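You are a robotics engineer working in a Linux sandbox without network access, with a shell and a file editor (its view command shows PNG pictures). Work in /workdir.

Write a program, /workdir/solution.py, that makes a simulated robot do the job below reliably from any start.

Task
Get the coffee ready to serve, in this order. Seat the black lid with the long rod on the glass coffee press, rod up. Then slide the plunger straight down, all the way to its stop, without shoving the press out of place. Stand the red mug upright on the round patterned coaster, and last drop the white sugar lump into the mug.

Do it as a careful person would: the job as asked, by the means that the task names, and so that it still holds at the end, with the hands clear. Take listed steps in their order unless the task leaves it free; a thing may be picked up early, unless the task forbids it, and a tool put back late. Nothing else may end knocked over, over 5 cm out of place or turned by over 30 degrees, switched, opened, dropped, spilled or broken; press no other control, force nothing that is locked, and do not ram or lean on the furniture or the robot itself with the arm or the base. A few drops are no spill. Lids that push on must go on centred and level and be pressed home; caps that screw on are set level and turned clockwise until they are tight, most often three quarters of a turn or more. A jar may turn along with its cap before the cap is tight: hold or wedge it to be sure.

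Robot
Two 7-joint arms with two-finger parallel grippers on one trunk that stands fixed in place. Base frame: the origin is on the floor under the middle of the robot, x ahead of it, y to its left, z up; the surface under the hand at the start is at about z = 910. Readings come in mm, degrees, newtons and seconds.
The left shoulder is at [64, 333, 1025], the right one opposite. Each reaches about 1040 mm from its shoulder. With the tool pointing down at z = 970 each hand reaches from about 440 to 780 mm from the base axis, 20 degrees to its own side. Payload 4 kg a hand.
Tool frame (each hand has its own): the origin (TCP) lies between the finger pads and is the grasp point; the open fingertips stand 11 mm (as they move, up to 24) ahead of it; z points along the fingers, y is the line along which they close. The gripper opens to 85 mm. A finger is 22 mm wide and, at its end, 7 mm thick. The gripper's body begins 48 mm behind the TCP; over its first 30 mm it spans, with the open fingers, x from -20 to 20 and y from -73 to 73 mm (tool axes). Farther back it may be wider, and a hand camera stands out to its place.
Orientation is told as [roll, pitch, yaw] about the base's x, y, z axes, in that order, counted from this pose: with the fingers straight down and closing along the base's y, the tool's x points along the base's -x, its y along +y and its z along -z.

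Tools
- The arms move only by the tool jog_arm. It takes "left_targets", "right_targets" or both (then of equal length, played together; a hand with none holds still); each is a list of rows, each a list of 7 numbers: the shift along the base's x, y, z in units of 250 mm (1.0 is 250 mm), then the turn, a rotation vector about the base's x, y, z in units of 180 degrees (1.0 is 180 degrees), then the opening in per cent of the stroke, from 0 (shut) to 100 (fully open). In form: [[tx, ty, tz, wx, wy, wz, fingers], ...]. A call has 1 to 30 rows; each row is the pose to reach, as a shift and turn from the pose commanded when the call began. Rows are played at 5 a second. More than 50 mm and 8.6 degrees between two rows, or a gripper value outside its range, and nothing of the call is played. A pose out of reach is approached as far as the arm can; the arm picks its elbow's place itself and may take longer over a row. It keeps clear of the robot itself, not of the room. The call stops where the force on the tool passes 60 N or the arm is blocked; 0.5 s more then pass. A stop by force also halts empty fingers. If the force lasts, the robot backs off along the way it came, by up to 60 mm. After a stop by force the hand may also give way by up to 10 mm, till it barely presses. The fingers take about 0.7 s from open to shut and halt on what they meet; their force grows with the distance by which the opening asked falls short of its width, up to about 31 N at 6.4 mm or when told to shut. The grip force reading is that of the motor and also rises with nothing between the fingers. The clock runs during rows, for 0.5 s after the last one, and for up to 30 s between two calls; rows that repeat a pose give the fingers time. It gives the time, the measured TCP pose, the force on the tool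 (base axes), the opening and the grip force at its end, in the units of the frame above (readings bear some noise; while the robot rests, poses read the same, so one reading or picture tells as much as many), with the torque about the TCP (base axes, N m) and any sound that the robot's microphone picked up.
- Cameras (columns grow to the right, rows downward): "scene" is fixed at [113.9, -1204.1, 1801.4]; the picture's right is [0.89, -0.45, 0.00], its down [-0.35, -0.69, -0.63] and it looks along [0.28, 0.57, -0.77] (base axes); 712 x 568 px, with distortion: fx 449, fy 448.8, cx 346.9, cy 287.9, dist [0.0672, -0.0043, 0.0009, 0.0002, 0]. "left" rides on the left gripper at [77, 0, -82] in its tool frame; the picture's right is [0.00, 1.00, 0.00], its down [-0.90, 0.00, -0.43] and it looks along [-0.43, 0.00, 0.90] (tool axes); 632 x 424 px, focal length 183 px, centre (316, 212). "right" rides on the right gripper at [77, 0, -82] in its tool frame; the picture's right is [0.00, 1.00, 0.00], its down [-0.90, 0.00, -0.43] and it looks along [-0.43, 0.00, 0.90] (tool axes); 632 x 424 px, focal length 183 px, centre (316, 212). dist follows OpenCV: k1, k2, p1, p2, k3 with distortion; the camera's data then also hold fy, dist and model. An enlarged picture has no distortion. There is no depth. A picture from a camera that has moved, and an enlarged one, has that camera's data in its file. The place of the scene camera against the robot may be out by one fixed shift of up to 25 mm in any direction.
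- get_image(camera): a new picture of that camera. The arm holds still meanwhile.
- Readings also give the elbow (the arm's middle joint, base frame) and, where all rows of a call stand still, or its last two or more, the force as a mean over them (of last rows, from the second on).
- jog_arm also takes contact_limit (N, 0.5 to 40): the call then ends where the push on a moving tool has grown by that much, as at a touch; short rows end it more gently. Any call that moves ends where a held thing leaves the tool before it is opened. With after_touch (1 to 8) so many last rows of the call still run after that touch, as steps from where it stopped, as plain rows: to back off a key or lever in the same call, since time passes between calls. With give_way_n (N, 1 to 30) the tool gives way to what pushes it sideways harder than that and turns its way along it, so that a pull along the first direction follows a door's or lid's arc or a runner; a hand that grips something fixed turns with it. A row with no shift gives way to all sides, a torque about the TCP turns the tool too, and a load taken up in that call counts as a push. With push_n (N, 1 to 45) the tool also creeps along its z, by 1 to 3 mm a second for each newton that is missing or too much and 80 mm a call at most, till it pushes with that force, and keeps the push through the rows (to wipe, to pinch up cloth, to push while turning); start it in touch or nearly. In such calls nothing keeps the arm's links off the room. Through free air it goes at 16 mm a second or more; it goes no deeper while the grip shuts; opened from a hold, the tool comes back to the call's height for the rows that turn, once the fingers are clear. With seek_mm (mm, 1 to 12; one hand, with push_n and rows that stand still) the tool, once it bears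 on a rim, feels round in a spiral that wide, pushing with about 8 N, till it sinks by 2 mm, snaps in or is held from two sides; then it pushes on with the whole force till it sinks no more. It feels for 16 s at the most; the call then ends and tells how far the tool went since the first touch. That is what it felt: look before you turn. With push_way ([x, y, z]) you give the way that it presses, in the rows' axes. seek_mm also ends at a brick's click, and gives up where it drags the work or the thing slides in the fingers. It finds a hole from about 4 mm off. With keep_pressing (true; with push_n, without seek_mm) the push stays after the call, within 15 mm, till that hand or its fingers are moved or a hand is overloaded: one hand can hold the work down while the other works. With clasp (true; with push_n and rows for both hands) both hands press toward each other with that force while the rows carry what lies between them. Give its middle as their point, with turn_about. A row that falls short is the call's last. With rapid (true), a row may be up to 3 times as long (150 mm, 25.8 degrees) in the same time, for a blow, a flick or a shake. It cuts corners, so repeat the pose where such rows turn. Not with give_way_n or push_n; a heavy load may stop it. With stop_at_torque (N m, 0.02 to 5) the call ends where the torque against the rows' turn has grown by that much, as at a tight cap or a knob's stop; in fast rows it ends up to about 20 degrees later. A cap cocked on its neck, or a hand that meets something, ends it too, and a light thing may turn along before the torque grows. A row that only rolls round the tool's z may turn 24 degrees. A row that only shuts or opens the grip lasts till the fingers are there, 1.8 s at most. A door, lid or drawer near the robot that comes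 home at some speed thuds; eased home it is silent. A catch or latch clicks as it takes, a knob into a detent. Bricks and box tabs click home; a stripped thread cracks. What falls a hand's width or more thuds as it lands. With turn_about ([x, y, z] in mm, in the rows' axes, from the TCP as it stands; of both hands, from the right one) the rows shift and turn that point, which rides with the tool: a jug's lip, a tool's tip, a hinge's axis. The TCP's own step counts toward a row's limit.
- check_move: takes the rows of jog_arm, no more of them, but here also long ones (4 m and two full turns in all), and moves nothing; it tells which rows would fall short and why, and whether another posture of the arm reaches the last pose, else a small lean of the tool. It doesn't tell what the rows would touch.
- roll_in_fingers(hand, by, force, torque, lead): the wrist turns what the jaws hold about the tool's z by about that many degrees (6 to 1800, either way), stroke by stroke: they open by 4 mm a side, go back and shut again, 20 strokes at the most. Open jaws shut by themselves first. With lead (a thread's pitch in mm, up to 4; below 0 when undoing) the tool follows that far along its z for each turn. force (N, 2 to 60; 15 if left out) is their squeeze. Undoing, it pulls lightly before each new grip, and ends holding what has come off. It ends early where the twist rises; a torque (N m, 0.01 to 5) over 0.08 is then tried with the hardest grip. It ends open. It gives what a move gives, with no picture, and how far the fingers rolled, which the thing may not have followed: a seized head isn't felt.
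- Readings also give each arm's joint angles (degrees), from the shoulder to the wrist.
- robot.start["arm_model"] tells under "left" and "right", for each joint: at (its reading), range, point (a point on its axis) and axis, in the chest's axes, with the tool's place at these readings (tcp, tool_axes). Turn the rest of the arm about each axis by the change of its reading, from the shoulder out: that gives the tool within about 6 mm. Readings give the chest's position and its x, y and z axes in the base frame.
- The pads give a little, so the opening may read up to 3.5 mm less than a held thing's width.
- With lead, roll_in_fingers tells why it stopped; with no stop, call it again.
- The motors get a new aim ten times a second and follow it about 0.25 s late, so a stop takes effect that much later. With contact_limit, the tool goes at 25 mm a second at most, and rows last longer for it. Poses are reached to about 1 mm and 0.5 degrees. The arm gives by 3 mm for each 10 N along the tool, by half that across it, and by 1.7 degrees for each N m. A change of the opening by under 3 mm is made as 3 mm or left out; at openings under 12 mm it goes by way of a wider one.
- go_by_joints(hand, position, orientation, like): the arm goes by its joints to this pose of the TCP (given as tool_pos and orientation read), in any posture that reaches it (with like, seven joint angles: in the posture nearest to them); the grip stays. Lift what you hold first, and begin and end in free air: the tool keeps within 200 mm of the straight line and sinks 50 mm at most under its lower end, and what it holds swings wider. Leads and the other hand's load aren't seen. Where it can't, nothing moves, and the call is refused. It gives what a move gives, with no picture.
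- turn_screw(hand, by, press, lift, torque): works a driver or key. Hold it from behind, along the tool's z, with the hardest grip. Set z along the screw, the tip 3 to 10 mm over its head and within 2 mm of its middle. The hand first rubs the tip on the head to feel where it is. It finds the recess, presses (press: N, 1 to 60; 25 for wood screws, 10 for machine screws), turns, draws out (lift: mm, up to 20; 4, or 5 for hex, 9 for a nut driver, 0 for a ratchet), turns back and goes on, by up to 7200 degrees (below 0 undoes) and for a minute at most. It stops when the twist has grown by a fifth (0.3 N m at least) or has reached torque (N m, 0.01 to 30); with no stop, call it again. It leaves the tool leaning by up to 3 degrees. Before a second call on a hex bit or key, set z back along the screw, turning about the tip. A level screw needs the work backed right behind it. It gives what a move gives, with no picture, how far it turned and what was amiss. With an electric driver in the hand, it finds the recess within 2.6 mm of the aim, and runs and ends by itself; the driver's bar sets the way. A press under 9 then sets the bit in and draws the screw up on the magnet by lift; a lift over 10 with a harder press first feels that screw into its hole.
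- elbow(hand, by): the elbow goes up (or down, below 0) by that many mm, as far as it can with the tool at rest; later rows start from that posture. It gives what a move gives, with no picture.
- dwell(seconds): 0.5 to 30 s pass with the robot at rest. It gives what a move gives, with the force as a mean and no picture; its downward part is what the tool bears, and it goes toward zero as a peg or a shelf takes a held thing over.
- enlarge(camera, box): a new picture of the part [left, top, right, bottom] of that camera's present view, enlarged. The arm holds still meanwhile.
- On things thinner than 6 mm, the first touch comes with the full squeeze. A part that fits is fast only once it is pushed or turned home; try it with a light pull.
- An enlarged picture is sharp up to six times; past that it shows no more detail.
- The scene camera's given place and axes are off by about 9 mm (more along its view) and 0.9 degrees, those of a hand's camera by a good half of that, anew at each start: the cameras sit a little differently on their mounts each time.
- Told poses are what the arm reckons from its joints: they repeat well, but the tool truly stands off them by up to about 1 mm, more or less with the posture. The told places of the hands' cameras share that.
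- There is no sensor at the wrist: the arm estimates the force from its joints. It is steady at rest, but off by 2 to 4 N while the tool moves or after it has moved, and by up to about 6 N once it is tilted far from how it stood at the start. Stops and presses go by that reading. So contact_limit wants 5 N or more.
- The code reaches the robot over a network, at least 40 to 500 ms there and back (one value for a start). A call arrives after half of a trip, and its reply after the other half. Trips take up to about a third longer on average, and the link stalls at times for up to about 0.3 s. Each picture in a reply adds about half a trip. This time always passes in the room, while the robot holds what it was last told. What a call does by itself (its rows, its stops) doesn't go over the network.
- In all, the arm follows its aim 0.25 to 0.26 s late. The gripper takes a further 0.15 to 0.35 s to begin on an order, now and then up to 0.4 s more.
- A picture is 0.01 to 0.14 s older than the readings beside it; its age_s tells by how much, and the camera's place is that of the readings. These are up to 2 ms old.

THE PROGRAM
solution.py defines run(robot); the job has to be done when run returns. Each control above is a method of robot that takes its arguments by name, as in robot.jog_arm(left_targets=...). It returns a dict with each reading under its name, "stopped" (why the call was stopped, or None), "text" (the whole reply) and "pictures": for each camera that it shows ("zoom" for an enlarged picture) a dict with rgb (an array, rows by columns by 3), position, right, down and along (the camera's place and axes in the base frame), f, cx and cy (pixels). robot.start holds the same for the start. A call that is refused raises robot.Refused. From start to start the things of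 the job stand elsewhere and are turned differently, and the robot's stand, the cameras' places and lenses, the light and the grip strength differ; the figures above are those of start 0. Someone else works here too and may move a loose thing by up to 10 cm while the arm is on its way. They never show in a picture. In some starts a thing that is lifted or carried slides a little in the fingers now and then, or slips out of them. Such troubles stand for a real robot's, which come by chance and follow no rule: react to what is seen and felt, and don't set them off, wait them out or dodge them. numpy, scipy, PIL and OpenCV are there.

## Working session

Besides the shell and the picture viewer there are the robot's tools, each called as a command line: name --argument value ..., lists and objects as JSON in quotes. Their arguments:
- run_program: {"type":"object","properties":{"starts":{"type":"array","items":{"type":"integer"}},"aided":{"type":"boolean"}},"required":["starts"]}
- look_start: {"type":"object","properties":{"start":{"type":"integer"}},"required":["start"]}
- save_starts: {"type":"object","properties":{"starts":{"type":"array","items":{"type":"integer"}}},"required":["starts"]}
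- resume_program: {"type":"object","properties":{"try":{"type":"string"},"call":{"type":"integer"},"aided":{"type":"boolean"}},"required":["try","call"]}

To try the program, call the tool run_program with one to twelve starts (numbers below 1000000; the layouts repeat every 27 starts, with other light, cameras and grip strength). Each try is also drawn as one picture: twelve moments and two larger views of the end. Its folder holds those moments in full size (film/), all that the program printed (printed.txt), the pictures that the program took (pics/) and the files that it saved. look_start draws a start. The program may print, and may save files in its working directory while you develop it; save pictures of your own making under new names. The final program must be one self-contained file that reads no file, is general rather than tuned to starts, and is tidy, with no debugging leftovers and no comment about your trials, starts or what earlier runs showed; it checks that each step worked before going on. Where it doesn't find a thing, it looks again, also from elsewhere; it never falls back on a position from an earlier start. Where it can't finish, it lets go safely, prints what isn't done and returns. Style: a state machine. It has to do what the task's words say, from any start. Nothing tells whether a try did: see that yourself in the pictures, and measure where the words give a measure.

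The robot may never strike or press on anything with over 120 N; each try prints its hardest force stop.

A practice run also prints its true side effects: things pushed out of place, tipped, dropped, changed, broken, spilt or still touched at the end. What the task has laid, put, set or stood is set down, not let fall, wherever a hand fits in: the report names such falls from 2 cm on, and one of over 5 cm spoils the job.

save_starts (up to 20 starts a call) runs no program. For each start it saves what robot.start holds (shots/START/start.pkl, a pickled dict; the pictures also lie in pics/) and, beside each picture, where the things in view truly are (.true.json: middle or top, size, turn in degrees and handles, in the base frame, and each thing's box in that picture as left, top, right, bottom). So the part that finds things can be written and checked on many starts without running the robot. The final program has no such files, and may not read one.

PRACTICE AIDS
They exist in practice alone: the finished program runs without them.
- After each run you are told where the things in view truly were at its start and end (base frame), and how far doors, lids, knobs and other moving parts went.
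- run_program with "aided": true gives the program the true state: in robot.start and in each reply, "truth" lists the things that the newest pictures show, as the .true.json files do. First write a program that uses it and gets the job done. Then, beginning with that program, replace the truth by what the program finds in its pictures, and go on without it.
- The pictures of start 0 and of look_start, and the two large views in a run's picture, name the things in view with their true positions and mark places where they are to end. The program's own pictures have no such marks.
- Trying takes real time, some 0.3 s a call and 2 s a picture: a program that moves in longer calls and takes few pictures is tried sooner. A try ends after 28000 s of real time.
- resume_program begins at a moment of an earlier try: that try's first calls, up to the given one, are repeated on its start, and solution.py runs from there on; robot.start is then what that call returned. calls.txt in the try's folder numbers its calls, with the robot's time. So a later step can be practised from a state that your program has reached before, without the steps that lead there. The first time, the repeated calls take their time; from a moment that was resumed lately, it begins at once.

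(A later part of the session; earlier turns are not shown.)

run_program --starts '[227,228,229,230,231,232,233,234,235,236,247,249]'

```text
start 227: the program ran to its end; ended at 452 s after 271 calls; force stops 0; side effects: none; picture: runs/056_start227/film.png
truly, at the start (base frame, mm): cafetiere lid middle [403.0, -629.0, 930.0], turned -139.0 degrees; cafetiere middle [527.0, -271.0, 992.0], turned 60.0 degrees; cafetiere plunger middle [403.0, -629.0, 1002.0], slid to 0.5 (shut 0.0, open 130.0); mug middle [557.0, -681.0, 955.0], turned 170.0 degrees; coaster middle [528.0, -866.0, 913.0], turned -170.0 degrees; sugar lump middle [584.0, -573.0, 916.0], turned 141.0 degrees; pepper mill head middle [638.0, -242.0, 1144.0], turned to 0.0 degrees (shut 0.0, open 360.0); spice jar middle [600.0, -193.0, 952.0], turned -90.0 degrees; pepper mill middle [638.0, -242.0, 1012.0], turned -90.0 degrees; radio volume knob middle [736.0, -201.0, 1206.0], turned to 0.0 degrees (shut 0.0, open 140.0); oil bottle middle [600.0, -427.0, 1005.0], turned -90.0 degrees; vinegar bottle middle [600.0, -502.0, 1042.0], turned -90.0 degrees; spice jar middle [630.0, -362.0, 975.0], turned -90.0 degrees; radio tuning knob middle [736.0, -263.0, 1206.0], turned to 0.0 degrees (shut 0.0, open 180.0)
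truly, at the end (base frame, mm): cafetiere lid middle [516.0, -292.0, 1083.0], turned -85.0 degrees; cafetiere middle [527.0, -271.0, 992.0], turned 60.0 degrees; mug middle [513.0, -860.0, 961.0], turned 157.0 degrees; coaster middle [528.0, -866.0, 913.0], turned -170.0 degrees; sugar lump middle [524.0, -876.0, 928.0], turned -4.0 degrees; cooking spoon middle [676.0, -767.0, 1053.0], turned 92.0 degrees; cooking spoon middle [701.0, -764.0, 1049.0], turned 87.0 degrees; vinegar bottle middle [600.0, -502.0, 1042.0], turned -90.0 degrees; cooking spoon middle [715.0, -819.0, 1051.0], turned -90.0 degrees; utensil crock middle [700.0, -792.0, 995.0], turned -90.0 degrees; oil bottle middle [600.0, -427.0, 1005.0], turned -90.0 degrees; pan drawer middle [494.0, -712.0, 777.0], slid to 0.0 (shut 0.0, open 400.0); sauce bottle middle [700.0, -487.0, 1020.0], turned -90.0 degrees
truly, parts that move: cafetiere plunger slides from 0 (shut) to 130 (open) mm: 0.5 at the start, 0.5 to 130 on the way, 130 at the end; pepper mill head turns from 0 (shut) to 360 (open) degrees: 0 at the start, 0 to 0 on the way, 0 at the end; radio volume knob turns from 0 (shut) to 140 (open) degrees: 0 at the start, 0 to 0 on the way, 0 at the end; radio tuning knob turns from 0 (shut) to 180 (open) degrees: 0 at the start, 0 to 0 on the way, 0 at the end; pan drawer slides from 0 (shut) to 400 (open) mm: 0 at the start, 0 to 0 on the way, 0 at the end; narrow drawer slides from 0 (shut) to 400 (open) mm: 0 at the start, 0 to 0 on the way, 0 at the end
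Could not seat the lid on the press: the lid has shifted in the fingers
Could not seat the lid on the press: the lid has shifted in the fingers
Could not seat the lid on the press: the lid has shifted in the fingers
The coffee is ready.

start 228: the program ran to its end; ended at 301 s after 148 calls; force stops 0; side effects: none; picture: runs/056_start228/film.png
truly, at the start (base frame, mm): cafetiere lid middle [360.0, -265.0, 930.0], turned -119.0 degrees; cafetiere middle [527.0, -271.0, 992.0], turned 60.0 degrees; cafetiere plunger middle [360.0, -265.0, 1002.0], slid to 0.5 (shut 0.0, open 130.0); mug middle [501.0, -671.0, 955.0], turned 160.0 degrees; coaster middle [616.0, -977.0, 913.0], turned 108.0 degrees; sugar lump middle [301.0, -550.0, 916.0], turned -26.0 degrees; pepper mill head middle [638.0, -242.0, 1144.0], turned to 0.0 degrees (shut 0.0, open 360.0); radio volume knob middle [736.0, -201.0, 1206.0], turned to 0.0 degrees (shut 0.0, open 140.0); vinegar bottle middle [600.0, -502.0, 1042.0], turned -90.0 degrees; spice jar middle [600.0, -193.0, 952.0], turned -90.0 degrees; oil bottle middle [600.0, -427.0, 1005.0], turned -90.0 degrees; pepper mill middle [638.0, -242.0, 1012.0], turned -90.0 degrees; radio tuning knob middle [736.0, -263.0, 1206.0], turned to 0.0 degrees (shut 0.0, open 180.0); spice jar middle [630.0, -362.0, 975.0], turned -90.0 degrees; radio middle [780.0, -232.0, 1235.0], turned -90.0 degrees; recipe tin lid middle [785.0, -257.0, 1098.0], turned -90.0 degrees
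truly, at the end (base frame, mm): cafetiere lid middle [514.0, -292.0, 1083.0], turned -79.0 degrees; cafetiere middle [527.0, -271.0, 992.0], turned 60.0 degrees; cafetiere plunger middle [514.0, -292.0, 1026.0], slid to 130.0 (shut 0.0, open 130.0); mug middle [600.0, -968.0, 961.0], turned 148.0 degrees; coaster middle [616.0, -977.0, 913.0], turned 108.0 degrees; sugar lump middle [627.0, -961.0, 928.0], turned -79.0 degrees; cooking spoon middle [676.0, -767.0, 1053.0], turned 92.0 degrees; cooking spoon middle [701.0, -764.0, 1049.0], turned 87.0 degrees; cooking spoon middle [715.0, -819.0, 1051.0], turned -90.0 degrees; utensil crock middle [700.0, -792.0, 995.0], turned -90.0 degrees; vinegar bottle middle [600.0, -502.0, 1042.0], turned -90.0 degrees; ale flagon middle [778.0, -569.0, 1049.0], turned -102.0 degrees; sauce bottle middle [700.0, -487.0, 1020.0], turned -90.0 degrees; oil bottle middle [600.0, -427.0, 1005.0], turned -90.0 degrees
truly, parts that move: cafetiere plunger slides from 0 (shut) to 130 (open) mm: 0.5 at the start, 0.3 to 130 on the way, 130 at the end; pepper mill head turns from 0 (shut) to 360 (open) degrees: 0 at the start, 0 to 0 on the way, 0 at the end; radio volume knob turns from 0 (shut) to 140 (open) degrees: 0 at the start, 0 to 0 on the way, 0 at the end; radio tuning knob turns from 0 (shut) to 180 (open) degrees: 0 at the start, 0 to 0 on the way, 0 at the end; beef stock drawer slides from 0 (shut) to 98 (open) mm: 0 at the start, 0 to 0 on the way, 0 at the end; sugar drawer slides from 0 (shut) to 98 (open) mm: 0 at the start, 0 to 0 on the way, 0 at the end; veg stock drawer slides from 0 (shut) to 98 (open) mm: 0 at the start, 0 to 0 on the way, 0 at the end; candles drawer slides from 0 (shut) to 98 (open) mm: 0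 at the start, 0 to 0 on the way, 0 at the end
The coffee is ready.

start 229: the program ran to its end; ended at 325 s after 155 calls; force stops 0; side effects: none; picture: runs/056_start229/film.png
truly, at the start (base frame, mm): cafetiere lid middle [331.0, -710.0, 930.0], turned 89.0 degrees; cafetiere middle [527.0, -271.0, 992.0], turned 60.0 degrees; cafetiere plunger middle [331.0, -710.0, 1002.0], slid to 0.5 (shut 0.0, open 130.0); mug middle [314.0, -857.0, 955.0], turned 82.0 degrees; coaster middle [542.0, -901.0, 913.0], turned 161.0 degrees; sugar lump middle [361.0, -500.0, 916.0], turned 76.0 degrees; pepper mill head middle [638.0, -242.0, 1144.0], turned to 0.0 degrees (shut 0.0, open 360.0); spice jar middle [600.0, -193.0, 952.0], turned -90.0 degrees; pepper mill middle [638.0, -242.0, 1012.0], turned -90.0 degrees; radio volume knob middle [736.0, -201.0, 1206.0], turned to 0.0 degrees (shut 0.0, open 140.0); radio tuning knob middle [736.0, -263.0, 1206.0], turned to 0.0 degrees (shut 0.0, open 180.0)
truly, at the end (base frame, mm): cafetiere lid middle [516.0, -292.0, 1083.0], turned 165.0 degrees; cafetiere middle [527.0, -271.0, 992.0], turned 60.0 degrees; cafetiere plunger middle [516.0, -292.0, 1026.0], slid to 130.0 (shut 0.0, open 130.0); mug middle [540.0, -883.0, 961.0], turned 97.0 degrees; coaster middle [542.0, -901.0, 913.0], turned 161.0 degrees; sugar lump middle [554.0, -909.0, 928.0], turned 11.0 degrees; cooking spoon middle [676.0, -767.0, 1053.0], turned 92.0 degrees; cooking spoon middle [701.0, -765.0, 1049.0], turned 87.0 degrees; vinegar bottle middle [600.0, -502.0, 1042.0], turned -90.0 degrees; cooking spoon middle [715.0, -819.0, 1051.0], turned -90.0 degrees; utensil crock middle [700.0, -792.0, 995.0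], turned -90.0 degrees; oil bottle middle [600.0, -427.0, 1005.0], turned -90.0 degrees; pan drawer middle [494.0, -712.0, 777.0], slid to 0.0 (shut 0.0, open 400.0); sauce bottle middle [700.0, -487.0, 1020.0], turned -90.0 degrees; ale flagon middle [778.0, -569.0, 1049.0], turned -102.0 degrees
truly, parts that move: cafetiere plunger slides from 0 (shut) to 130 (open) mm: 0.5 at the start, 0.4 to 130 on the way, 130 at the end; pepper mill head turns from 0 (shut) to 360 (open) degrees: 0 at the start, 0 to 0 on the way, 0 at the end; radio volume knob turns from 0 (shut) to 140 (open) degrees: 0 at the start, 0 to 0 on the way, 0 at the end; radio tuning knob turns from 0 (shut) to 180 (open) degrees: 0 at the start, 0 to 0 on the way, 0 at the end; pan drawer slides from 0 (shut) to 400 (open) mm: 0 at the start, 0 to 0 on the way, 0 at the end; narrow drawer slides from 0 (shut) to 400 (open) mm: 0 at the start, 0 to 0 on the way, 0 at the end; sugar drawer slides from 0 (shut) to 98 (open) mm: 0 at the start, 0 to 0 on the way, 0 at the end
The coffee is ready.

start 230: the program ran to its end; ended at 419 s after 195 calls; force stops 0; side effects: none; picture: runs/056_start230/film.png
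truly, at the start (base frame, mm): cafetiere lid middle [574.0, 419.0, 930.0], turned 2.0 degrees; cafetiere middle [321.0, 477.0, 992.0], turned 150.0 degrees; cafetiere plunger middle [574.0, 419.0, 1002.0], slid to 0.5 (shut 0.0, open 130.0); mug middle [784.0, 512.0, 955.0], turned -91.0 degrees; coaster middle [842.0, 279.0, 913.0], turned 2.0 degrees; sugar lump middle [704.0, 471.0, 916.0], turned -96.0 degrees; pepper mill head middle [292.0, 588.0, 1144.0], turned to 0.0 degrees (shut 0.0, open 360.0); radio tuning knob middle [313.0, 686.0, 1206.0], turned to 0.0 degrees (shut 0.0, open 180.0); radio volume knob middle [251.0, 686.0, 1206.0], turned to 0.0 degrees (shut 0.0, open 140.0); pepper mill middle [292.0, 588.0, 1012.0], turned 0.0 degrees; spice jar middle [243.0, 550.0, 952.0], turned 0.0 degrees; radio middle [282.0, 730.0, 1235.0], turned 0.0 degrees; spice jar middle [412.0, 580.0, 975.0], turned 0.0 degrees; oil bottle middle [477.0, 550.0, 1005.0], turned 0.0 degrees; vinegar bottle middle [552.0, 550.0, 1042.0], turned 0.0 degrees; recipe tin lid middle [307.0, 735.0, 1098.0], turned 0.0 degrees
truly, at the end (base frame, mm): cafetiere lid middle [342.0, 465.0, 1083.0], turned 81.0 degrees; cafetiere middle [321.0, 477.0, 992.0], turned 150.0 degrees; cafetiere plunger middle [342.0, 465.0, 1026.0], slid to 130.0 (shut 0.0, open 130.0); mug middle [826.0, 270.0, 961.0], turned -150.0 degrees; coaster middle [842.0, 279.0, 913.0], turned 2.0 degrees; sugar lump middle [860.0, 273.0, 930.0], turned -85.0 degrees; vinegar bottle middle [552.0, 550.0, 1042.0], turned 0.0 degrees; oil bottle middle [477.0, 550.0, 1005.0], turned 0.0 degrees; cooking spoon middle [817.0, 626.0, 1053.0], turned -178.0 degrees; cooking spoon middle [814.0, 651.0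, 1049.0], turned 177.0 degrees; sauce bottle middle [537.0, 650.0, 1020.0], turned 0.0 degrees; spice jar middle [412.0, 580.0, 975.0], turned 0.0 degrees
truly, parts that move: cafetiere plunger slides from 0 (shut) to 130 (open) mm: 0.5 at the start, 0.5 to 130 on the way, 130 at the end; pepper mill head turns from 0 (shut) to 360 (open) degrees: 0 at the start, 0 to 0 on the way, 0 at the end; radio tuning knob turns from 0 (shut) to 180 (open) degrees: 0 at the start, 0 to 0 on the way, 0 at the end; radio volume knob turns from 0 (shut) to 140 (open) degrees: 0 at the start, 0 to 0 on the way, 0 at the end; pan drawer slides from 0 (shut) to 400 (open) mm: 0 at the start, 0 to 0 on the way, 0 at the end; narrow drawer slides from 0 (shut) to 400 (open) mm: 0 at the start, 0 to 0 on the way, 0 at the end
Could not seat the lid on the press: the lid has shifted in the fingers
Could not pick up the sugar: the fingers shut to 0 mm, not on the sugar
The coffee is ready.

start 231: the program ran to its end; ended at 269 s after 160 calls; force stops 0; side effects: none; picture: runs/056_start231/film.png
truly, at the start (base frame, mm): cafetiere lid middle [444.0, 313.0, 930.0], turned -46.0 degrees; cafetiere middle [321.0, 477.0, 992.0], turned 150.0 degrees; cafetiere plunger middle [444.0, 313.0, 1002.0], slid to 0.5 (shut 0.0, open 130.0); mug middle [742.0, 461.0, 955.0], turned -82.0 degrees; coaster middle [814.0, 298.0, 913.0], turned 3.0 degrees; sugar lump middle [516.0, 464.0, 916.0], turned 30.0 degrees; pepper mill head middle [292.0, 588.0, 1144.0], turned to 0.0 degrees (shut 0.0, open 360.0); pepper mill middle [292.0, 588.0, 1012.0], turned 0.0 degrees; oil bottle middle [477.0, 550.0, 1005.0], turned 0.0 degrees; spice jar middle [412.0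, 580.0, 975.0], turned 0.0 degrees; vinegar bottle middle [552.0, 550.0, 1042.0], turned 0.0 degrees; spice jar middle [243.0, 550.0, 952.0], turned 0.0 degrees; radio middle [282.0, 730.0, 1235.0], turned 0.0 degrees; recipe tin lid middle [307.0, 735.0, 1098.0], turned 0.0 degrees; sauce bottle middle [537.0, 650.0, 1020.0], turned 0.0 degrees; oil bottle middle [462.0, 720.0, 1055.0], turned 0.0 degrees
truly, at the end (base frame, mm): cafetiere lid middle [341.0, 464.0, 1083.0], turned 54.0 degrees; cafetiere middle [321.0, 477.0, 992.0], turned 150.0 degrees; cafetiere plunger middle [341.0, 464.0, 1026.0], slid to 130.0 (shut 0.0, open 130.0); mug middle [798.0, 288.0, 961.0], turned -150.0 degrees; coaster middle [814.0, 298.0, 913.0], turned 3.0 degrees; sugar lump middle [799.0, 299.0, 930.0], turned -101.0 degrees; vinegar bottle middle [552.0, 550.0, 1042.0], turned 0.0 degrees; oil bottle middle [477.0, 550.0, 1005.0], turned 0.0 degrees; cooking spoon middle [817.0, 626.0, 1053.0], turned -178.0 degrees; spice jar middle [412.0, 580.0, 975.0], turned 0.0 degrees; sauce bottle middle [537.0, 650.0, 1020.0], turned 0.0 degrees; cooking spoon middle [814.0, 651.0, 1049.0], turned 177.0 degrees; pepper mill head middle [292.0, 588.0, 1144.0], turned to 0.0 degrees (shut 0.0, open 360.0); pepper mill middle [292.0, 588.0, 1012.0], turned 0.0 degrees
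truly, parts that move: cafetiere plunger slides from 0 (shut) to 130 (open) mm: 0.5 at the start, 0.4 to 130 on the way, 130 at the end; pepper mill head turns from 0 (shut) to 360 (open) degrees: 0 at the start, 0 to 0 on the way, 0 at the end; pan drawer slides from 0 (shut) to 400 (open) mm: 0 at the start, 0 to 0 on the way, 0 at the end; narrow drawer slides from 0 (shut) to 400 (open) mm: 0 at the start, 0 to 0 on the way, 0 at the end; radio tuning knob turns from 0 (shut) to 180 (open) degrees: 0 at the start, 0 to 0 on the way, 0 at the end; radio volume knob turns from 0 (shut) to 140 (open) degrees: 0 at the start, 0 to 0 on the way, 0 at the end
The coffee is ready.

start 232: the program ran to its end; ended at 268 s after 164 calls; force stops 0; side effects: none; picture: runs/056_start232/film.png
truly, at the start (base frame, mm): cafetiere lid middle [470.0, -518.0, 930.0], turned -134.0 degrees; cafetiere middle [527.0, -271.0, 992.0], turned 60.0 degrees; cafetiere plunger middle [470.0, -518.0, 1002.0], slid to 0.5 (shut 0.0, open 130.0); mug middle [501.0, -828.0, 955.0], turned -25.0 degrees; coaster middle [344.0, -823.0, 913.0], turned -168.0 degrees; sugar lump middle [436.0, -635.0, 916.0], turned -94.0 degrees; pepper mill head middle [638.0, -242.0, 1144.0], turned to 0.0 degrees (shut 0.0, open 360.0); vinegar bottle middle [600.0, -502.0, 1042.0], turned -90.0 degrees; oil bottle middle [600.0, -427.0, 1005.0], turned -90.0 degrees; spice jar middle [600.0, -193.0, 952.0], turned -90.0 degrees; spice jar middle [630.0, -362.0, 975.0], turned -90.0 degrees; pepper mill middle [638.0, -242.0, 1012.0], turned -90.0 degrees; radio volume knob middle [736.0, -201.0, 1206.0], turned to 0.0 degrees (shut 0.0, open 140.0); radio tuning knob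 middle [736.0, -263.0, 1206.0], turned to 0.0 degrees (shut 0.0, open 180.0); sauce bottle middle [700.0, -487.0, 1020.0], turned -90.0 degrees; radio middle [780.0, -232.0, 1235.0], turned -90.0 degrees
truly, at the end (base frame, mm): cafetiere lid middle [516.0, -292.0, 1083.0], turned -90.0 degrees; cafetiere middle [527.0, -271.0, 992.0], turned 60.0 degrees; cafetiere plunger middle [516.0, -292.0, 1026.0], slid to 130.0 (shut 0.0, open 130.0); mug middle [359.0, -834.0, 961.0], turned -35.0 degrees; coaster middle [344.0, -823.0, 913.0], turned -168.0 degrees; sugar lump middle [337.0, -803.0, 930.0], turned 121.0 degrees; vinegar bottle middle [600.0, -502.0, 1042.0], turned -90.0 degrees
truly, parts that move: cafetiere plunger slides from 0 (shut) to 130 (open) mm: 0.5 at the start, 0.4 to 130 on the way, 130 at the end; pepper mill head turns from 0 (shut) to 360 (open) degrees: 0 at the start, 0 to 0 on the way, 0 at the end; radio volume knob turns from 0 (shut) to 140 (open) degrees: 0 at the start, 0 to 0 on the way, 0 at the end; radio tuning knob turns from 0 (shut) to 180 (open) degrees: 0 at the start, 0 to 0 on the way, 0 at the end; pan drawer slides from 0 (shut) to 400 (open) mm: 0 at the start, 0 to 0 on the way, 0 at the end; narrow drawer slides from 0 (shut) to 400 (open) mm: 0 at the start, 0 to 0 on the way, 0 at the end
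Could not pick up the lid: the lid is not between the fingers
The coffee is ready.

start 233: the program ran to its end; ended at 307 s after 183 calls; force stops 0; side effects: none; picture: runs/056_start233/film.png
truly, at the start (base frame, mm): cafetiere lid middle [498.0, 290.0, 930.0], turned -123.0 degrees; cafetiere middle [321.0, 477.0, 992.0], turned 150.0 degrees; cafetiere plunger middle [498.0, 290.0, 1002.0], slid to 0.5 (shut 0.0, open 130.0); mug middle [819.0, 495.0, 955.0], turned 136.0 degrees; coaster middle [910.0, 276.0, 913.0], turned -103.0 degrees; sugar lump middle [667.0, 353.0, 916.0], turned -19.0 degrees; pepper mill head middle [292.0, 588.0, 1144.0], turned to 0.0 degrees (shut 0.0, open 360.0); radio tuning knob middle [313.0, 686.0, 1206.0], turned to 0.0 degrees (shut 0.0, open 180.0); radio volume knob middle [251.0, 686.0, 1206.0], turned to 0.0 degrees (shut 0.0, open 140.0); pepper mill middle [292.0, 588.0, 1012.0], turned 0.0 degrees; radio middle [282.0, 730.0, 1235.0], turned 0.0 degrees; spice jar middle [243.0, 550.0, 952.0], turned 0.0 degrees; spice jar middle [412.0, 580.0, 975.0], turned 0.0 degrees; recipe tin lid middle [307.0, 735.0, 1098.0], turned 0.0 degrees; oil bottle middle [477.0, 550.0, 1005.0], turned 0.0 degrees; vinegar bottle middle [552.0, 550.0, 1042.0], turned 0.0 degrees
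truly, at the end (base frame, mm): cafetiere lid middle [343.0, 465.0, 1083.0], turned -48.0 degrees; cafetiere middle [321.0, 477.0, 992.0], turned 150.0 degrees; cafetiere plunger middle [343.0, 465.0, 1026.0], slid to 130.0 (shut 0.0, open 130.0); mug middle [902.0, 292.0, 961.0], turned 125.0 degrees; coaster middle [910.0, 276.0, 913.0], turned -103.0 degrees; sugar lump middle [927.0, 266.0, 928.0], turned -110.0 degrees; vinegar bottle middle [552.0, 550.0, 1042.0], turned 0.0 degrees; cooking spoon middle [817.0, 627.0, 1053.0], turned -178.0 degrees; cooking spoon middle [814.0, 652.0, 1049.0], turned 177.0 degrees; oil bottle middle [477.0, 550.0, 1005.0], turned 0.0 degrees; sauce bottle middle [537.0, 650.0, 1020.0], turned 0.0 degrees; pan drawer middle [762.0, 444.0, 777.0], slid to 0.0 (shut 0.0, open 400.0); utensil crock middle [842.0, 650.0, 995.0], turned 0.0 degrees; cooking spoon middle [869.0, 666.0, 1051.0], turned 0.0 degrees; spice jar middle [412.0, 580.0, 975.0], turned 0.0 degrees
truly, parts that move: cafetiere plunger slides from 0 (shut) to 130 (open) mm: 0.5 at the start, 0.5 to 130 on the way, 130 at the end; pepper mill head turns from 0 (shut) to 360 (open) degrees: 0 at the start, 0 to 0 on the way, 0 at the end; radio tuning knob turns from 0 (shut) to 180 (open) degrees: 0 at the start, 0 to 0 on the way, 0 at the end; radio volume knob turns from 0 (shut) to 140 (open) degrees: 0 at the start, 0 to 0 on the way, 0 at the end; pan drawer slides from 0 (shut) to 400 (open) mm: 0 at the start, 0 to 0 on the way, 0 at the end; narrow drawer slides from 0 (shut) to 400 (open) mm: 0 at the start, 0 to 0 on the way, 0 at the end
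Could not seat the lid on the press: the lid has shifted in the fingers
The coffee is ready.

start 234: the program ran to its end; ended at 301 s after 166 calls; force stops 0; side effects: none; picture: runs/056_start234/film.png
truly, at the start (base frame, mm): cafetiere lid middle [587.0, 288.0, 930.0], turned -12.0 degrees; cafetiere middle [321.0, 477.0, 992.0], turned 150.0 degrees; cafetiere plunger middle [587.0, 288.0, 1002.0], slid to 0.5 (shut 0.0, open 130.0); mug middle [769.0, 377.0, 955.0], turned 82.0 degrees; coaster middle [1011.0, 453.0, 913.0], turned 74.0 degrees; sugar lump middle [869.0, 447.0, 916.0], turned -111.0 degrees; pepper mill head middle [292.0, 588.0, 1144.0], turned to 0.0 degrees (shut 0.0, open 360.0); pepper mill middle [292.0, 588.0, 1012.0], turned 0.0 degrees; oil bottle middle [477.0, 550.0, 1005.0], turned 0.0 degrees; radio tuning knob middle [313.0, 686.0, 1206.0], turned to 0.0 degrees (shut 0.0, open 180.0); spice jar middle [412.0, 580.0, 975.0], turned 0.0 degrees; vinegar bottle middle [552.0, 550.0, 1042.0], turned 0.0 degrees; radio volume knob middle [251.0, 686.0, 1206.0], turned to 0.0 degrees (shut 0.0, open 140.0); spice jar middle [243.0, 550.0, 952.0], turned 0.0 degrees; radio middle [282.0, 730.0, 1235.0], turned 0.0 degrees; recipe tin lid middle [307.0, 735.0, 1098.0], turned 0.0 degrees
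truly, at the end (base frame, mm): cafetiere lid middle [343.0, 466.0, 1083.0], turned 83.0 degrees; cafetiere middle [321.0, 477.0, 992.0], turned 150.0 degrees; cafetiere plunger middle [343.0, 466.0, 1026.0], slid to 130.0 (shut 0.0, open 130.0); mug middle [1028.0, 464.0, 961.0], turned 28.0 degrees; coaster middle [1010.0, 453.0, 913.0], turned 74.0 degrees; sugar lump middle [1021.0, 438.0, 928.0], turned -124.0 degrees; cooking spoon middle [817.0, 626.0, 1053.0], turned -178.0 degrees; cooking spoon middle [814.0, 651.0, 1049.0], turned 177.0 degrees; cooking spoon middle [869.0, 665.0, 1051.0], turned 0.0 degrees; utensil crock middle [842.0, 650.0, 995.0], turned 0.0 degrees; vinegar bottle middle [552.0, 550.0, 1042.0], turned 0.0 degrees; sauce bottle middle [537.0, 650.0, 1020.0], turned 0.0 degrees; ale flagon middle [619.0, 728.0, 1049.0], turned -12.0 degrees; oil bottle middle [477.0, 550.0, 1005.0], turned 0.0 degrees; pan drawer middle [762.0, 444.0, 777.0], slid to 0.0 (shut 0.0, open 400.0)
truly, parts that move: cafetiere plunger slides from 0 (shut) to 130 (open) mm: 0.5 at the start, 0.5 to 130 on the way, 130 at the end; pepper mill head turns from 0 (shut) to 360 (open) degrees: 0 at the start, 0 to 0 on the way, 0 at the end; radio tuning knob turns from 0 (shut) to 180 (open) degrees: 0 at the start, 0 to 0 on the way, 0 at the end; radio volume knob turns from 0 (shut) to 140 (open) degrees: 0 at the start, 0 to 0 on the way, 0 at the end; pan drawer slides from 0 (shut) to 400 (open) mm: 0 at the start, 0 to 0 on the way, 0 at the end; narrow drawer slides from 0 (shut) to 400 (open) mm: 0 at the start, 0 to 0 on the way, 0 at the end; baking drawer slides from 0 (shut) to 400 (open) mm: 0 at the start, 0 to 0 on the way, 0 at the end; nutmeg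 drawer slides from 0 (shut) to 98 (open) mm: 0 at the start, 0 to 0 on the way, 0 at the end
Could not pick up the sugar: the fingers shut to 0 mm, not on the sugar
The coffee is ready.

start 235: the program ran to its end; ended at 281 s after 152 calls; force stops 0; side effects: none; picture: runs/056_start235/film.png
truly, at the start (base frame, mm): cafetiere lid middle [536.0, 270.0, 930.0], turned -177.0 degrees; cafetiere middle [371.0, 477.0, 992.0], turned 150.0 degrees; cafetiere plunger middle [536.0, 270.0, 1002.0], slid to 0.5 (shut 0.0, open 130.0); mug middle [781.0, 345.0, 955.0], turned 176.0 degrees; coaster middle [754.0, 505.0, 913.0], turned -24.0 degrees; sugar lump middle [911.0, 282.0, 916.0], turned -81.0 degrees; pepper mill head middle [342.0, 588.0, 1144.0], turned to 0.0 degrees (shut 0.0, open 360.0); pepper mill middle [342.0, 588.0, 1012.0], turned 0.0 degrees; radio tuning knob middle [363.0, 686.0, 1206.0], turned to 0.0 degrees (shut 0.0, open 180.0); radio volume knob middle [301.0, 686.0, 1206.0], turned to 0.0 degrees (shut 0.0, open 140.0); spice jar middle [462.0, 580.0, 975.0], turned 0.0 degrees; spice jar middle [293.0, 550.0, 952.0], turned 0.0 degrees; oil bottle middle [527.0, 550.0, 1005.0], turned 0.0 degrees; vinegar bottle middle [602.0, 550.0, 1042.0], turned 0.0 degrees; radio middle [332.0, 730.0, 1235.0], turned 0.0 degrees; recipe tin lid middle [357.0, 735.0, 1098.0], turned 0.0 degrees
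truly, at the end (base frame, mm): cafetiere lid middle [391.0, 466.0, 1083.0], turned -67.0 degrees; cafetiere middle [371.0, 477.0, 992.0], turned 150.0 degrees; cafetiere plunger middle [391.0, 466.0, 1026.0], slid to 130.0 (shut 0.0, open 130.0); mug middle [737.0, 500.0, 961.0], turned -161.0 degrees; coaster middle [754.0, 505.0, 913.0], turned -24.0 degrees; sugar lump middle [760.0, 518.0, 930.0], turned 18.0 degrees; vinegar bottle middle [602.0, 550.0, 1042.0], turned 0.0 degrees; oil bottle middle [527.0, 550.0, 1005.0], turned 0.0 degrees; pepper mill head middle [342.0, 588.0, 1144.0], turned to 0.0 degrees (shut 0.0, open 360.0); spice jar middle [462.0, 580.0, 975.0], turned 0.0 degrees; sauce bottle middle [587.0, 650.0, 1020.0], turned 0.0 degrees; pepper mill middle [342.0, 588.0, 1012.0], turned 0.0 degrees; radio tuning knob middle [363.0, 686.0, 1206.0], turned to 0.0 degrees (shut 0.0, open 180.0); cooking spoon middle [867.0, 626.0, 1053.0], turned -178.0 degrees; oil bottle middle [512.0, 720.0, 1055.0], turned 0.0 degrees; cooking spoon middle [865.0, 651.0, 1049.0], turned 177.0 degrees
truly, parts that move: cafetiere plunger slides from 0 (shut) to 130 (open) mm: 0.5 at the start, 0.4 to 130 on the way, 130 at the end; pepper mill head turns from 0 (shut) to 360 (open) degrees: 0 at the start, 0 to 0 on the way, 0 at the end; radio tuning knob turns from 0 (shut) to 180 (open) degrees: 0 at the start, 0 to 0 on the way, 0 at the end; radio volume knob turns from 0 (shut) to 140 (open) degrees: 0 at the start, 0 to 0 on the way, 0 at the end; pan drawer slides from 0 (shut) to 400 (open) mm: 0 at the start, 0 to 0 on the way, 0 at the end; narrow drawer slides from 0 (shut) to 400 (open) mm: 0 at the start, 0 to 0 on the way, 0 at the end
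The coffee is ready.

start 236: the program ran to its end; ended at 287 s after 141 calls; force stops 0; side effects: none; picture: runs/056_start236/film.png
truly, at the start (base frame, mm): cafetiere lid middle [337.0, 331.0, 930.0], turned -170.0 degrees; cafetiere middle [321.0, 527.0, 992.0], turned 150.0 degrees; cafetiere plunger middle [337.0, 331.0, 1002.0], slid to 0.5 (shut 0.0, open 130.0); mug middle [721.0, 383.0, 955.0], turned -174.0 degrees; coaster middle [897.0, 520.0, 913.0], turned -31.0 degrees; sugar lump middle [551.0, 500.0, 916.0], turned -134.0 degrees; pepper mill head middle [292.0, 638.0, 1144.0], turned to 0.0 degrees (shut 0.0, open 360.0); pepper mill middle [292.0, 638.0, 1012.0], turned 0.0 degrees; spice jar middle [243.0, 600.0, 952.0], turned 0.0 degrees; radio tuning knob middle [313.0, 736.0, 1206.0], turned to 0.0 degrees (shut 0.0, open 180.0); radio volume knob middle [251.0, 736.0, 1206.0], turned to 0.0 degrees (shut 0.0, open 140.0); spice jar middle [412.0, 630.0, 975.0], turned 0.0 degrees; oil bottle middle [477.0, 600.0, 1005.0], turned 0.0 degrees; vinegar bottle middle [552.0, 600.0, 1042.0], turned 0.0 degrees; radio middle [282.0, 780.0, 1235.0], turned 0.0 degrees; recipe tin lid middle [307.0, 785.0, 1098.0], turned 0.0 degrees
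truly, at the end (base frame, mm): cafetiere lid middle [343.0, 514.0, 1083.0], turned -136.0 degrees; cafetiere middle [321.0, 527.0, 992.0], turned 150.0 degrees; cafetiere plunger middle [343.0, 514.0, 1026.0], slid to 130.0 (shut 0.0, open 130.0); mug middle [880.0, 515.0, 961.0], turned -161.0 degrees; coaster middle [897.0, 520.0, 913.0], turned -31.0 degrees; sugar lump middle [909.0, 515.0, 930.0], turned -160.0 degrees; cooking spoon middle [817.0, 676.0, 1053.0], turned -178.0 degrees; vinegar bottle middle [552.0, 600.0, 1042.0], turned 0.0 degrees; cooking spoon middle [815.0, 701.0, 1049.0], turned 177.0 degrees; oil bottle middle [477.0, 600.0, 1005.0], turned 0.0 degrees; cooking spoon middle [869.0, 715.0, 1051.0], turned 0.0 degrees; sauce bottle middle [537.0, 700.0, 1020.0], turned 0.0 degrees; utensil crock middle [842.0, 700.0, 995.0], turned 0.0 degrees; ale flagon middle [619.0, 778.0, 1049.0], turned -12.0 degrees; spice jar middle [412.0, 630.0, 975.0], turned 0.0 degrees; pan drawer middle [762.0, 494.0, 777.0], slid to 0.0 (shut 0.0, open 400.0)
truly, parts that move: cafetiere plunger slides from 0 (shut) to 130 (open) mm: 0.5 at the start, 0.5 to 130 on the way, 130 at the end; pepper mill head turns from 0 (shut) to 360 (open) degrees: 0 at the start, 0 to 0 on the way, 0 at the end; radio tuning knob turns from 0 (shut) to 180 (open) degrees: 0 at the start, 0 to 0 on the way, 0 at the end; radio volume knob turns from 0 (shut) to 140 (open) degrees: 0 at the start, 0 to 0 on the way, 0 at the end; pan drawer slides from 0 (shut) to 400 (open) mm: 0 at the start, 0 to 0 on the way, 0 at the end; narrow drawer slides from 0 (shut) to 400 (open) mm: 0 at the start, 0 to 0 on the way, 0 at the end
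The coffee is ready.

start 247: the program ran to its end; ended at 324 s after 153 calls; force stops 0; side effects: none; picture: runs/056_start247/film.png
truly, at the start (base frame, mm): cafetiere lid middle [478.0, 376.0, 930.0], turned 90.0 degrees; cafetiere middle [321.0, 477.0, 992.0], turned 150.0 degrees; cafetiere plunger middle [478.0, 376.0, 1002.0], slid to 0.5 (shut 0.0, open 130.0); mug middle [730.0, 408.0, 955.0], turned 65.0 degrees; coaster middle [1014.0, 434.0, 913.0], turned 60.0 degrees; sugar lump middle [554.0, 484.0, 916.0], turned 147.0 degrees; pepper mill head middle [292.0, 588.0, 1144.0], turned to 0.0 degrees (shut 0.0, open 360.0); radio tuning knob middle [313.0, 686.0, 1206.0], turned to 0.0 degrees (shut 0.0, open 180.0); pepper mill middle [292.0, 588.0, 1012.0], turned 0.0 degrees; radio volume knob middle [251.0, 686.0, 1206.0], turned to 0.0 degrees (shut 0.0, open 140.0); spice jar middle [412.0, 580.0, 975.0], turned 0.0 degrees; spice jar middle [243.0, 550.0, 952.0], turned 0.0 degrees; oil bottle middle [477.0, 550.0, 1005.0], turned 0.0 degrees; radio middle [282.0, 730.0, 1235.0], turned 0.0 degrees; recipe tin lid middle [307.0, 735.0, 1098.0], turned 0.0 degrees; vinegar bottle middle [552.0, 550.0, 1042.0], turned 0.0 degrees
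truly, at the end (base frame, mm): cafetiere lid middle [341.0, 466.0, 1083.0], turned 146.0 degrees; cafetiere middle [321.0, 477.0, 992.0], turned 150.0 degrees; cafetiere plunger middle [341.0, 466.0, 1026.0], slid to 130.0 (shut 0.0, open 130.0); mug middle [1027.0, 451.0, 961.0], turned 54.0 degrees; coaster middle [1014.0, 434.0, 913.0], turned 60.0 degrees; sugar lump middle [1029.0, 429.0, 930.0], turned -149.0 degrees; cooking spoon middle [817.0, 626.0, 1053.0], turned -178.0 degrees; cooking spoon middle [815.0, 651.0, 1049.0], turned 177.0 degrees; cooking spoon middle [869.0, 665.0, 1051.0], turned 0.0 degrees; utensil crock middle [842.0, 650.0, 995.0], turned 0.0 degrees; vinegar bottle middle [552.0, 550.0, 1042.0], turned 0.0 degrees; sauce bottle middle [537.0, 650.0, 1020.0], turned 0.0 degrees; oil bottle middle [477.0, 550.0, 1005.0], turned 0.0 degrees; ale flagon middle [619.0, 728.0, 1049.0], turned -12.0 degrees; pan drawer middle [762.0, 444.0, 777.0], slid to 0.0 (shut 0.0, open 400.0)
truly, parts that move: cafetiere plunger slides from 0 (shut) to 130 (open) mm: 0.5 at the start, 0.4 to 130 on the way, 130 at the end; pepper mill head turns from 0 (shut) to 360 (open) degrees: 0 at the start, 0 to 0 on the way, 0 at the end; radio tuning knob turns from 0 (shut) to 180 (open) degrees: 0 at the start, 0 to 0 on the way, 0 at the end; radio volume knob turns from 0 (shut) to 140 (open) degrees: 0 at the start, 0 to 0 on the way, 0 at the end; pan drawer slides from 0 (shut) to 400 (open) mm: 0 at the start, 0 to 0 on the way, 0 at the end; narrow drawer slides from 0 (shut) to 400 (open) mm: 0 at the start, 0 to 0 on the way, 0 at the end; baking drawer slides from 0 (shut) to 400 (open) mm: 0 at the start, 0 to 0 on the way, 0 at the end; beef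 stock drawer slides from 0 (shut) to 98 (open) mm: 0 at the start, 0 to 0 on the way, 0 at the end
The coffee is ready.

start 249: the program ran to its end; ended at 232 s after 142 calls; force stops 0; side effects: none; picture: runs/056_start249/film.png
truly, at the start (base frame, mm): cafetiere lid middle [471.0, 367.0, 930.0], turned 57.0 degrees; cafetiere middle [321.0, 527.0, 992.0], turned 150.0 degrees; cafetiere plunger middle [471.0, 367.0, 1002.0], slid to 0.5 (shut 0.0, open 130.0); mug middle [689.0, 383.0, 955.0], turned 145.0 degrees; coaster middle [885.0, 464.0, 913.0], turned 101.0 degrees; sugar lump middle [651.0, 526.0, 916.0], turned -132.0 degrees; pepper mill head middle [292.0, 638.0, 1144.0], turned to 0.0 degrees (shut 0.0, open 360.0); pepper mill middle [292.0, 638.0, 1012.0], turned 0.0 degrees; radio tuning knob middle [313.0, 736.0, 1206.0], turned to 0.0 degrees (shut 0.0, open 180.0); spice jar middle [243.0, 600.0, 952.0], turned 0.0 degrees; oil bottle middle [477.0, 600.0, 1005.0], turned 0.0 degrees; radio volume knob middle [251.0, 736.0, 1206.0], turned to 0.0 degrees (shut 0.0, open 140.0); spice jar middle [412.0, 630.0, 975.0], turned 0.0 degrees; vinegar bottle middle [552.0, 600.0, 1042.0], turned 0.0 degrees
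truly, at the end (base frame, mm): cafetiere lid middle [343.0, 516.0, 1083.0], turned 64.0 degrees; cafetiere middle [321.0, 527.0, 992.0], turned 150.0 degrees; cafetiere plunger middle [343.0, 516.0, 1026.0], slid to 130.0 (shut 0.0, open 130.0); mug middle [867.0, 469.0, 961.0], turned 166.0 degrees; coaster middle [885.0, 464.0, 913.0], turned 101.0 degrees; sugar lump middle [906.0, 464.0, 928.0], turned -127.0 degrees; vinegar bottle middle [552.0, 600.0, 1042.0], turned 0.0 degrees; cooking spoon middle [817.0, 677.0, 1053.0], turned -178.0 degrees; cooking spoon middle [814.0, 702.0, 1049.0], turned 177.0 degrees; oil bottle middle [477.0, 600.0, 1005.0], turned 0.0 degrees; sauce bottle middle [537.0, 700.0, 1020.0], turned 0.0 degrees; utensil crock middle [842.0, 700.0, 995.0], turned 0.0 degrees; cooking spoon middle [869.0, 716.0, 1051.0], turned 0.0 degrees; spice jar middle [412.0, 630.0, 975.0], turned 0.0 degrees; pan drawer middle [762.0, 494.0, 777.0], slid to 0.0 (shut 0.0, open 400.0); ale flagon middle [619.0, 779.0, 1049.0], turned -12.0 degrees
truly, parts that move: cafetiere plunger slides from 0 (shut) to 130 (open) mm: 0.5 at the start, 0.5 to 130 on the way, 130 at the end; pepper mill head turns from 0 (shut) to 360 (open) degrees: 0 at the start, 0 to 0 on the way, 0 at the end; radio tuning knob turns from 0 (shut) to 180 (open) degrees: 0 at the start, 0 to 0 on the way, 0 at the end; radio volume knob turns from 0 (shut) to 140 (open) degrees: 0 at the start, 0 to 0 on the way, 0 at the end; pan drawer slides from 0 (shut) to 400 (open) mm: 0 at the start, 0 to 0 on the way, 0 at the end; narrow drawer slides from 0 (shut) to 400 (open) mm: 0 at the start, 0 to 0 on the way, 0 at the end
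The coffee is ready.
```

```bash
cd /workdir; python3 - <<'EOF'
import numpy as np
u=lambda a:np.array([np.cos(np.radians(a)),np.sin(np.radians(a))])
# start: lid xy, press xy yaw, mug xy yaw, coaster xy, sugar xy
R={227:((516,-292),(527,-271,60),(513,-860,157),(528,-866),(524,-876)),
228:((514,-292),(527,-271,60),(600,-968,148),(616,-977),(627,-961)),
229:((516,-292),(527,-271,60),(540,-883,97),(542,-901),(554,-909)),
230:((342,465),(321,477,150),(826,270,-150),(842,279),(860,273)),
231:((341,464),(321,477,150),(798,288,-150),(814,298),(799,299)),
232:((516,-292),(527,-271,60),(359,-834,-35),(344,-823),(337,-803)),
233:((343,465),(321,477,150),(902,292,125),(910,276),(927,266)),
234:((343,466),(321,477,150),(1028,464,28),(1010,453),(1021,438)),
235:((391,466),(371,477,150),(737,500,-161),(754,505),(760,518)),
236:((343,514),(321,527,150),(880,515,-161),(897,520),(909,515)),
247:((341,466),(321,477,150),(1027,451,54),(1014,434),(1029,429)),
249:((343,516),(321,527,150),(867,469,166),(885,464),(906,464))}
for s,(l,p,m,c,g) in R.items():
    pa=np.array(p[:2])-24.5*u(p[2]); ma=np.array(m[:2])-19.5*u(m[2])
    print(s,'lid off press axis %.1f  mug off coaster %.1f  sugar off mug axis %.1f'%(np.linalg.norm(l-pa),np.linalg.norm(ma-c),np.linalg.norm(g-ma)))
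EOF
md5sum solution.py runs/056_start249/solution.py; grep -n "#" solution.py | grep -i -E "start [0-9]|run [0-9]|trial|debug|earlier" ; grep -n "print(" solution.py
```

```text
227 lid off press axis 1.3  mug off coaster 3.4  sugar off mug axis 10.9
228 lid off press axis 0.8  mug off coaster 1.4  sugar off mug axis 20.2
229 lid off press axis 1.3  mug off coaster 1.4  sugar off mug axis 13.4
230 lid off press axis 0.3  mug off coaster 1.2  sugar off mug axis 18.4
231 lid off press axis 1.4  mug off coaster 0.9  sugar off mug axis 15.9
232 lid off press axis 1.3  mug off coaster 1.0  sugar off mug axis 20.7
233 lid off press axis 0.8  mug off coaster 3.2  sugar off mug axis 17.1
234 lid off press axis 1.5  mug off coaster 2.0  sugar off mug axis 19.7
235 lid off press axis 1.7  mug off coaster 2.0  sugar off mug axis 12.5
236 lid off press axis 1.1  mug off coaster 2.0  sugar off mug axis 12.3
247 lid off press axis 1.7  mug off coaster 2.0  sugar off mug axis 14.8
249 lid off press axis 1.5  mug off coaster 1.0  sugar off mug axis 20.1
42e74d42af67bb95372fff1b1de61344  solution.py
42e74d42af67bb95372fff1b1de61344  runs/056_start249/solution.py
1434:            print("The mug does not stand on the middle of the coaster.")
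1499:            print("The sugar is not seen in the mug.")
1514:            print(f"Could not {state.value}: {error}")
1522:    print("Not done: " + "; ".join(left) if left else "The coffee is ready.")
```

View /workdir/runs/056_start227/film.png

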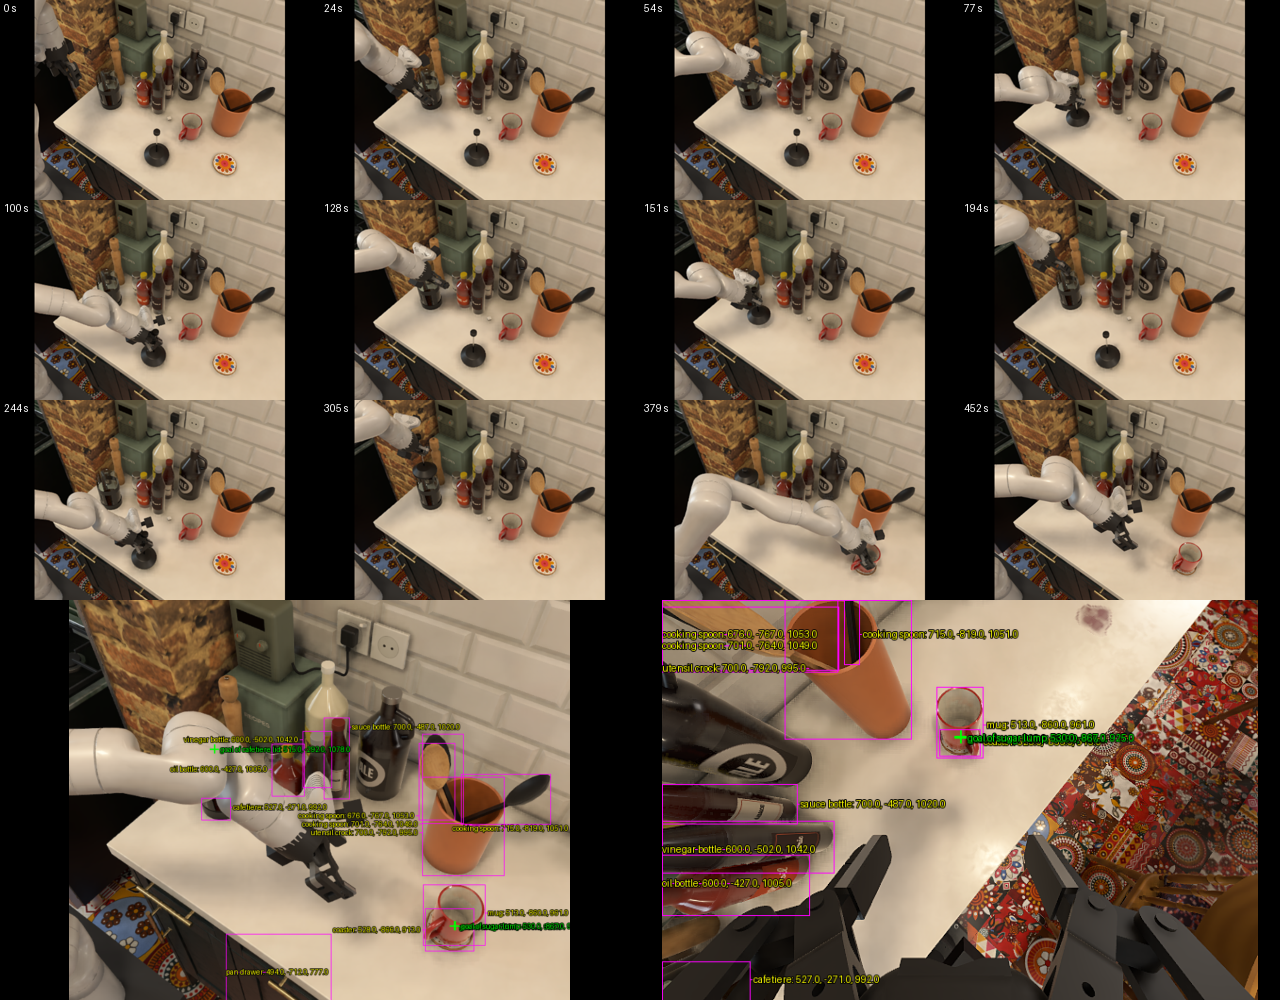

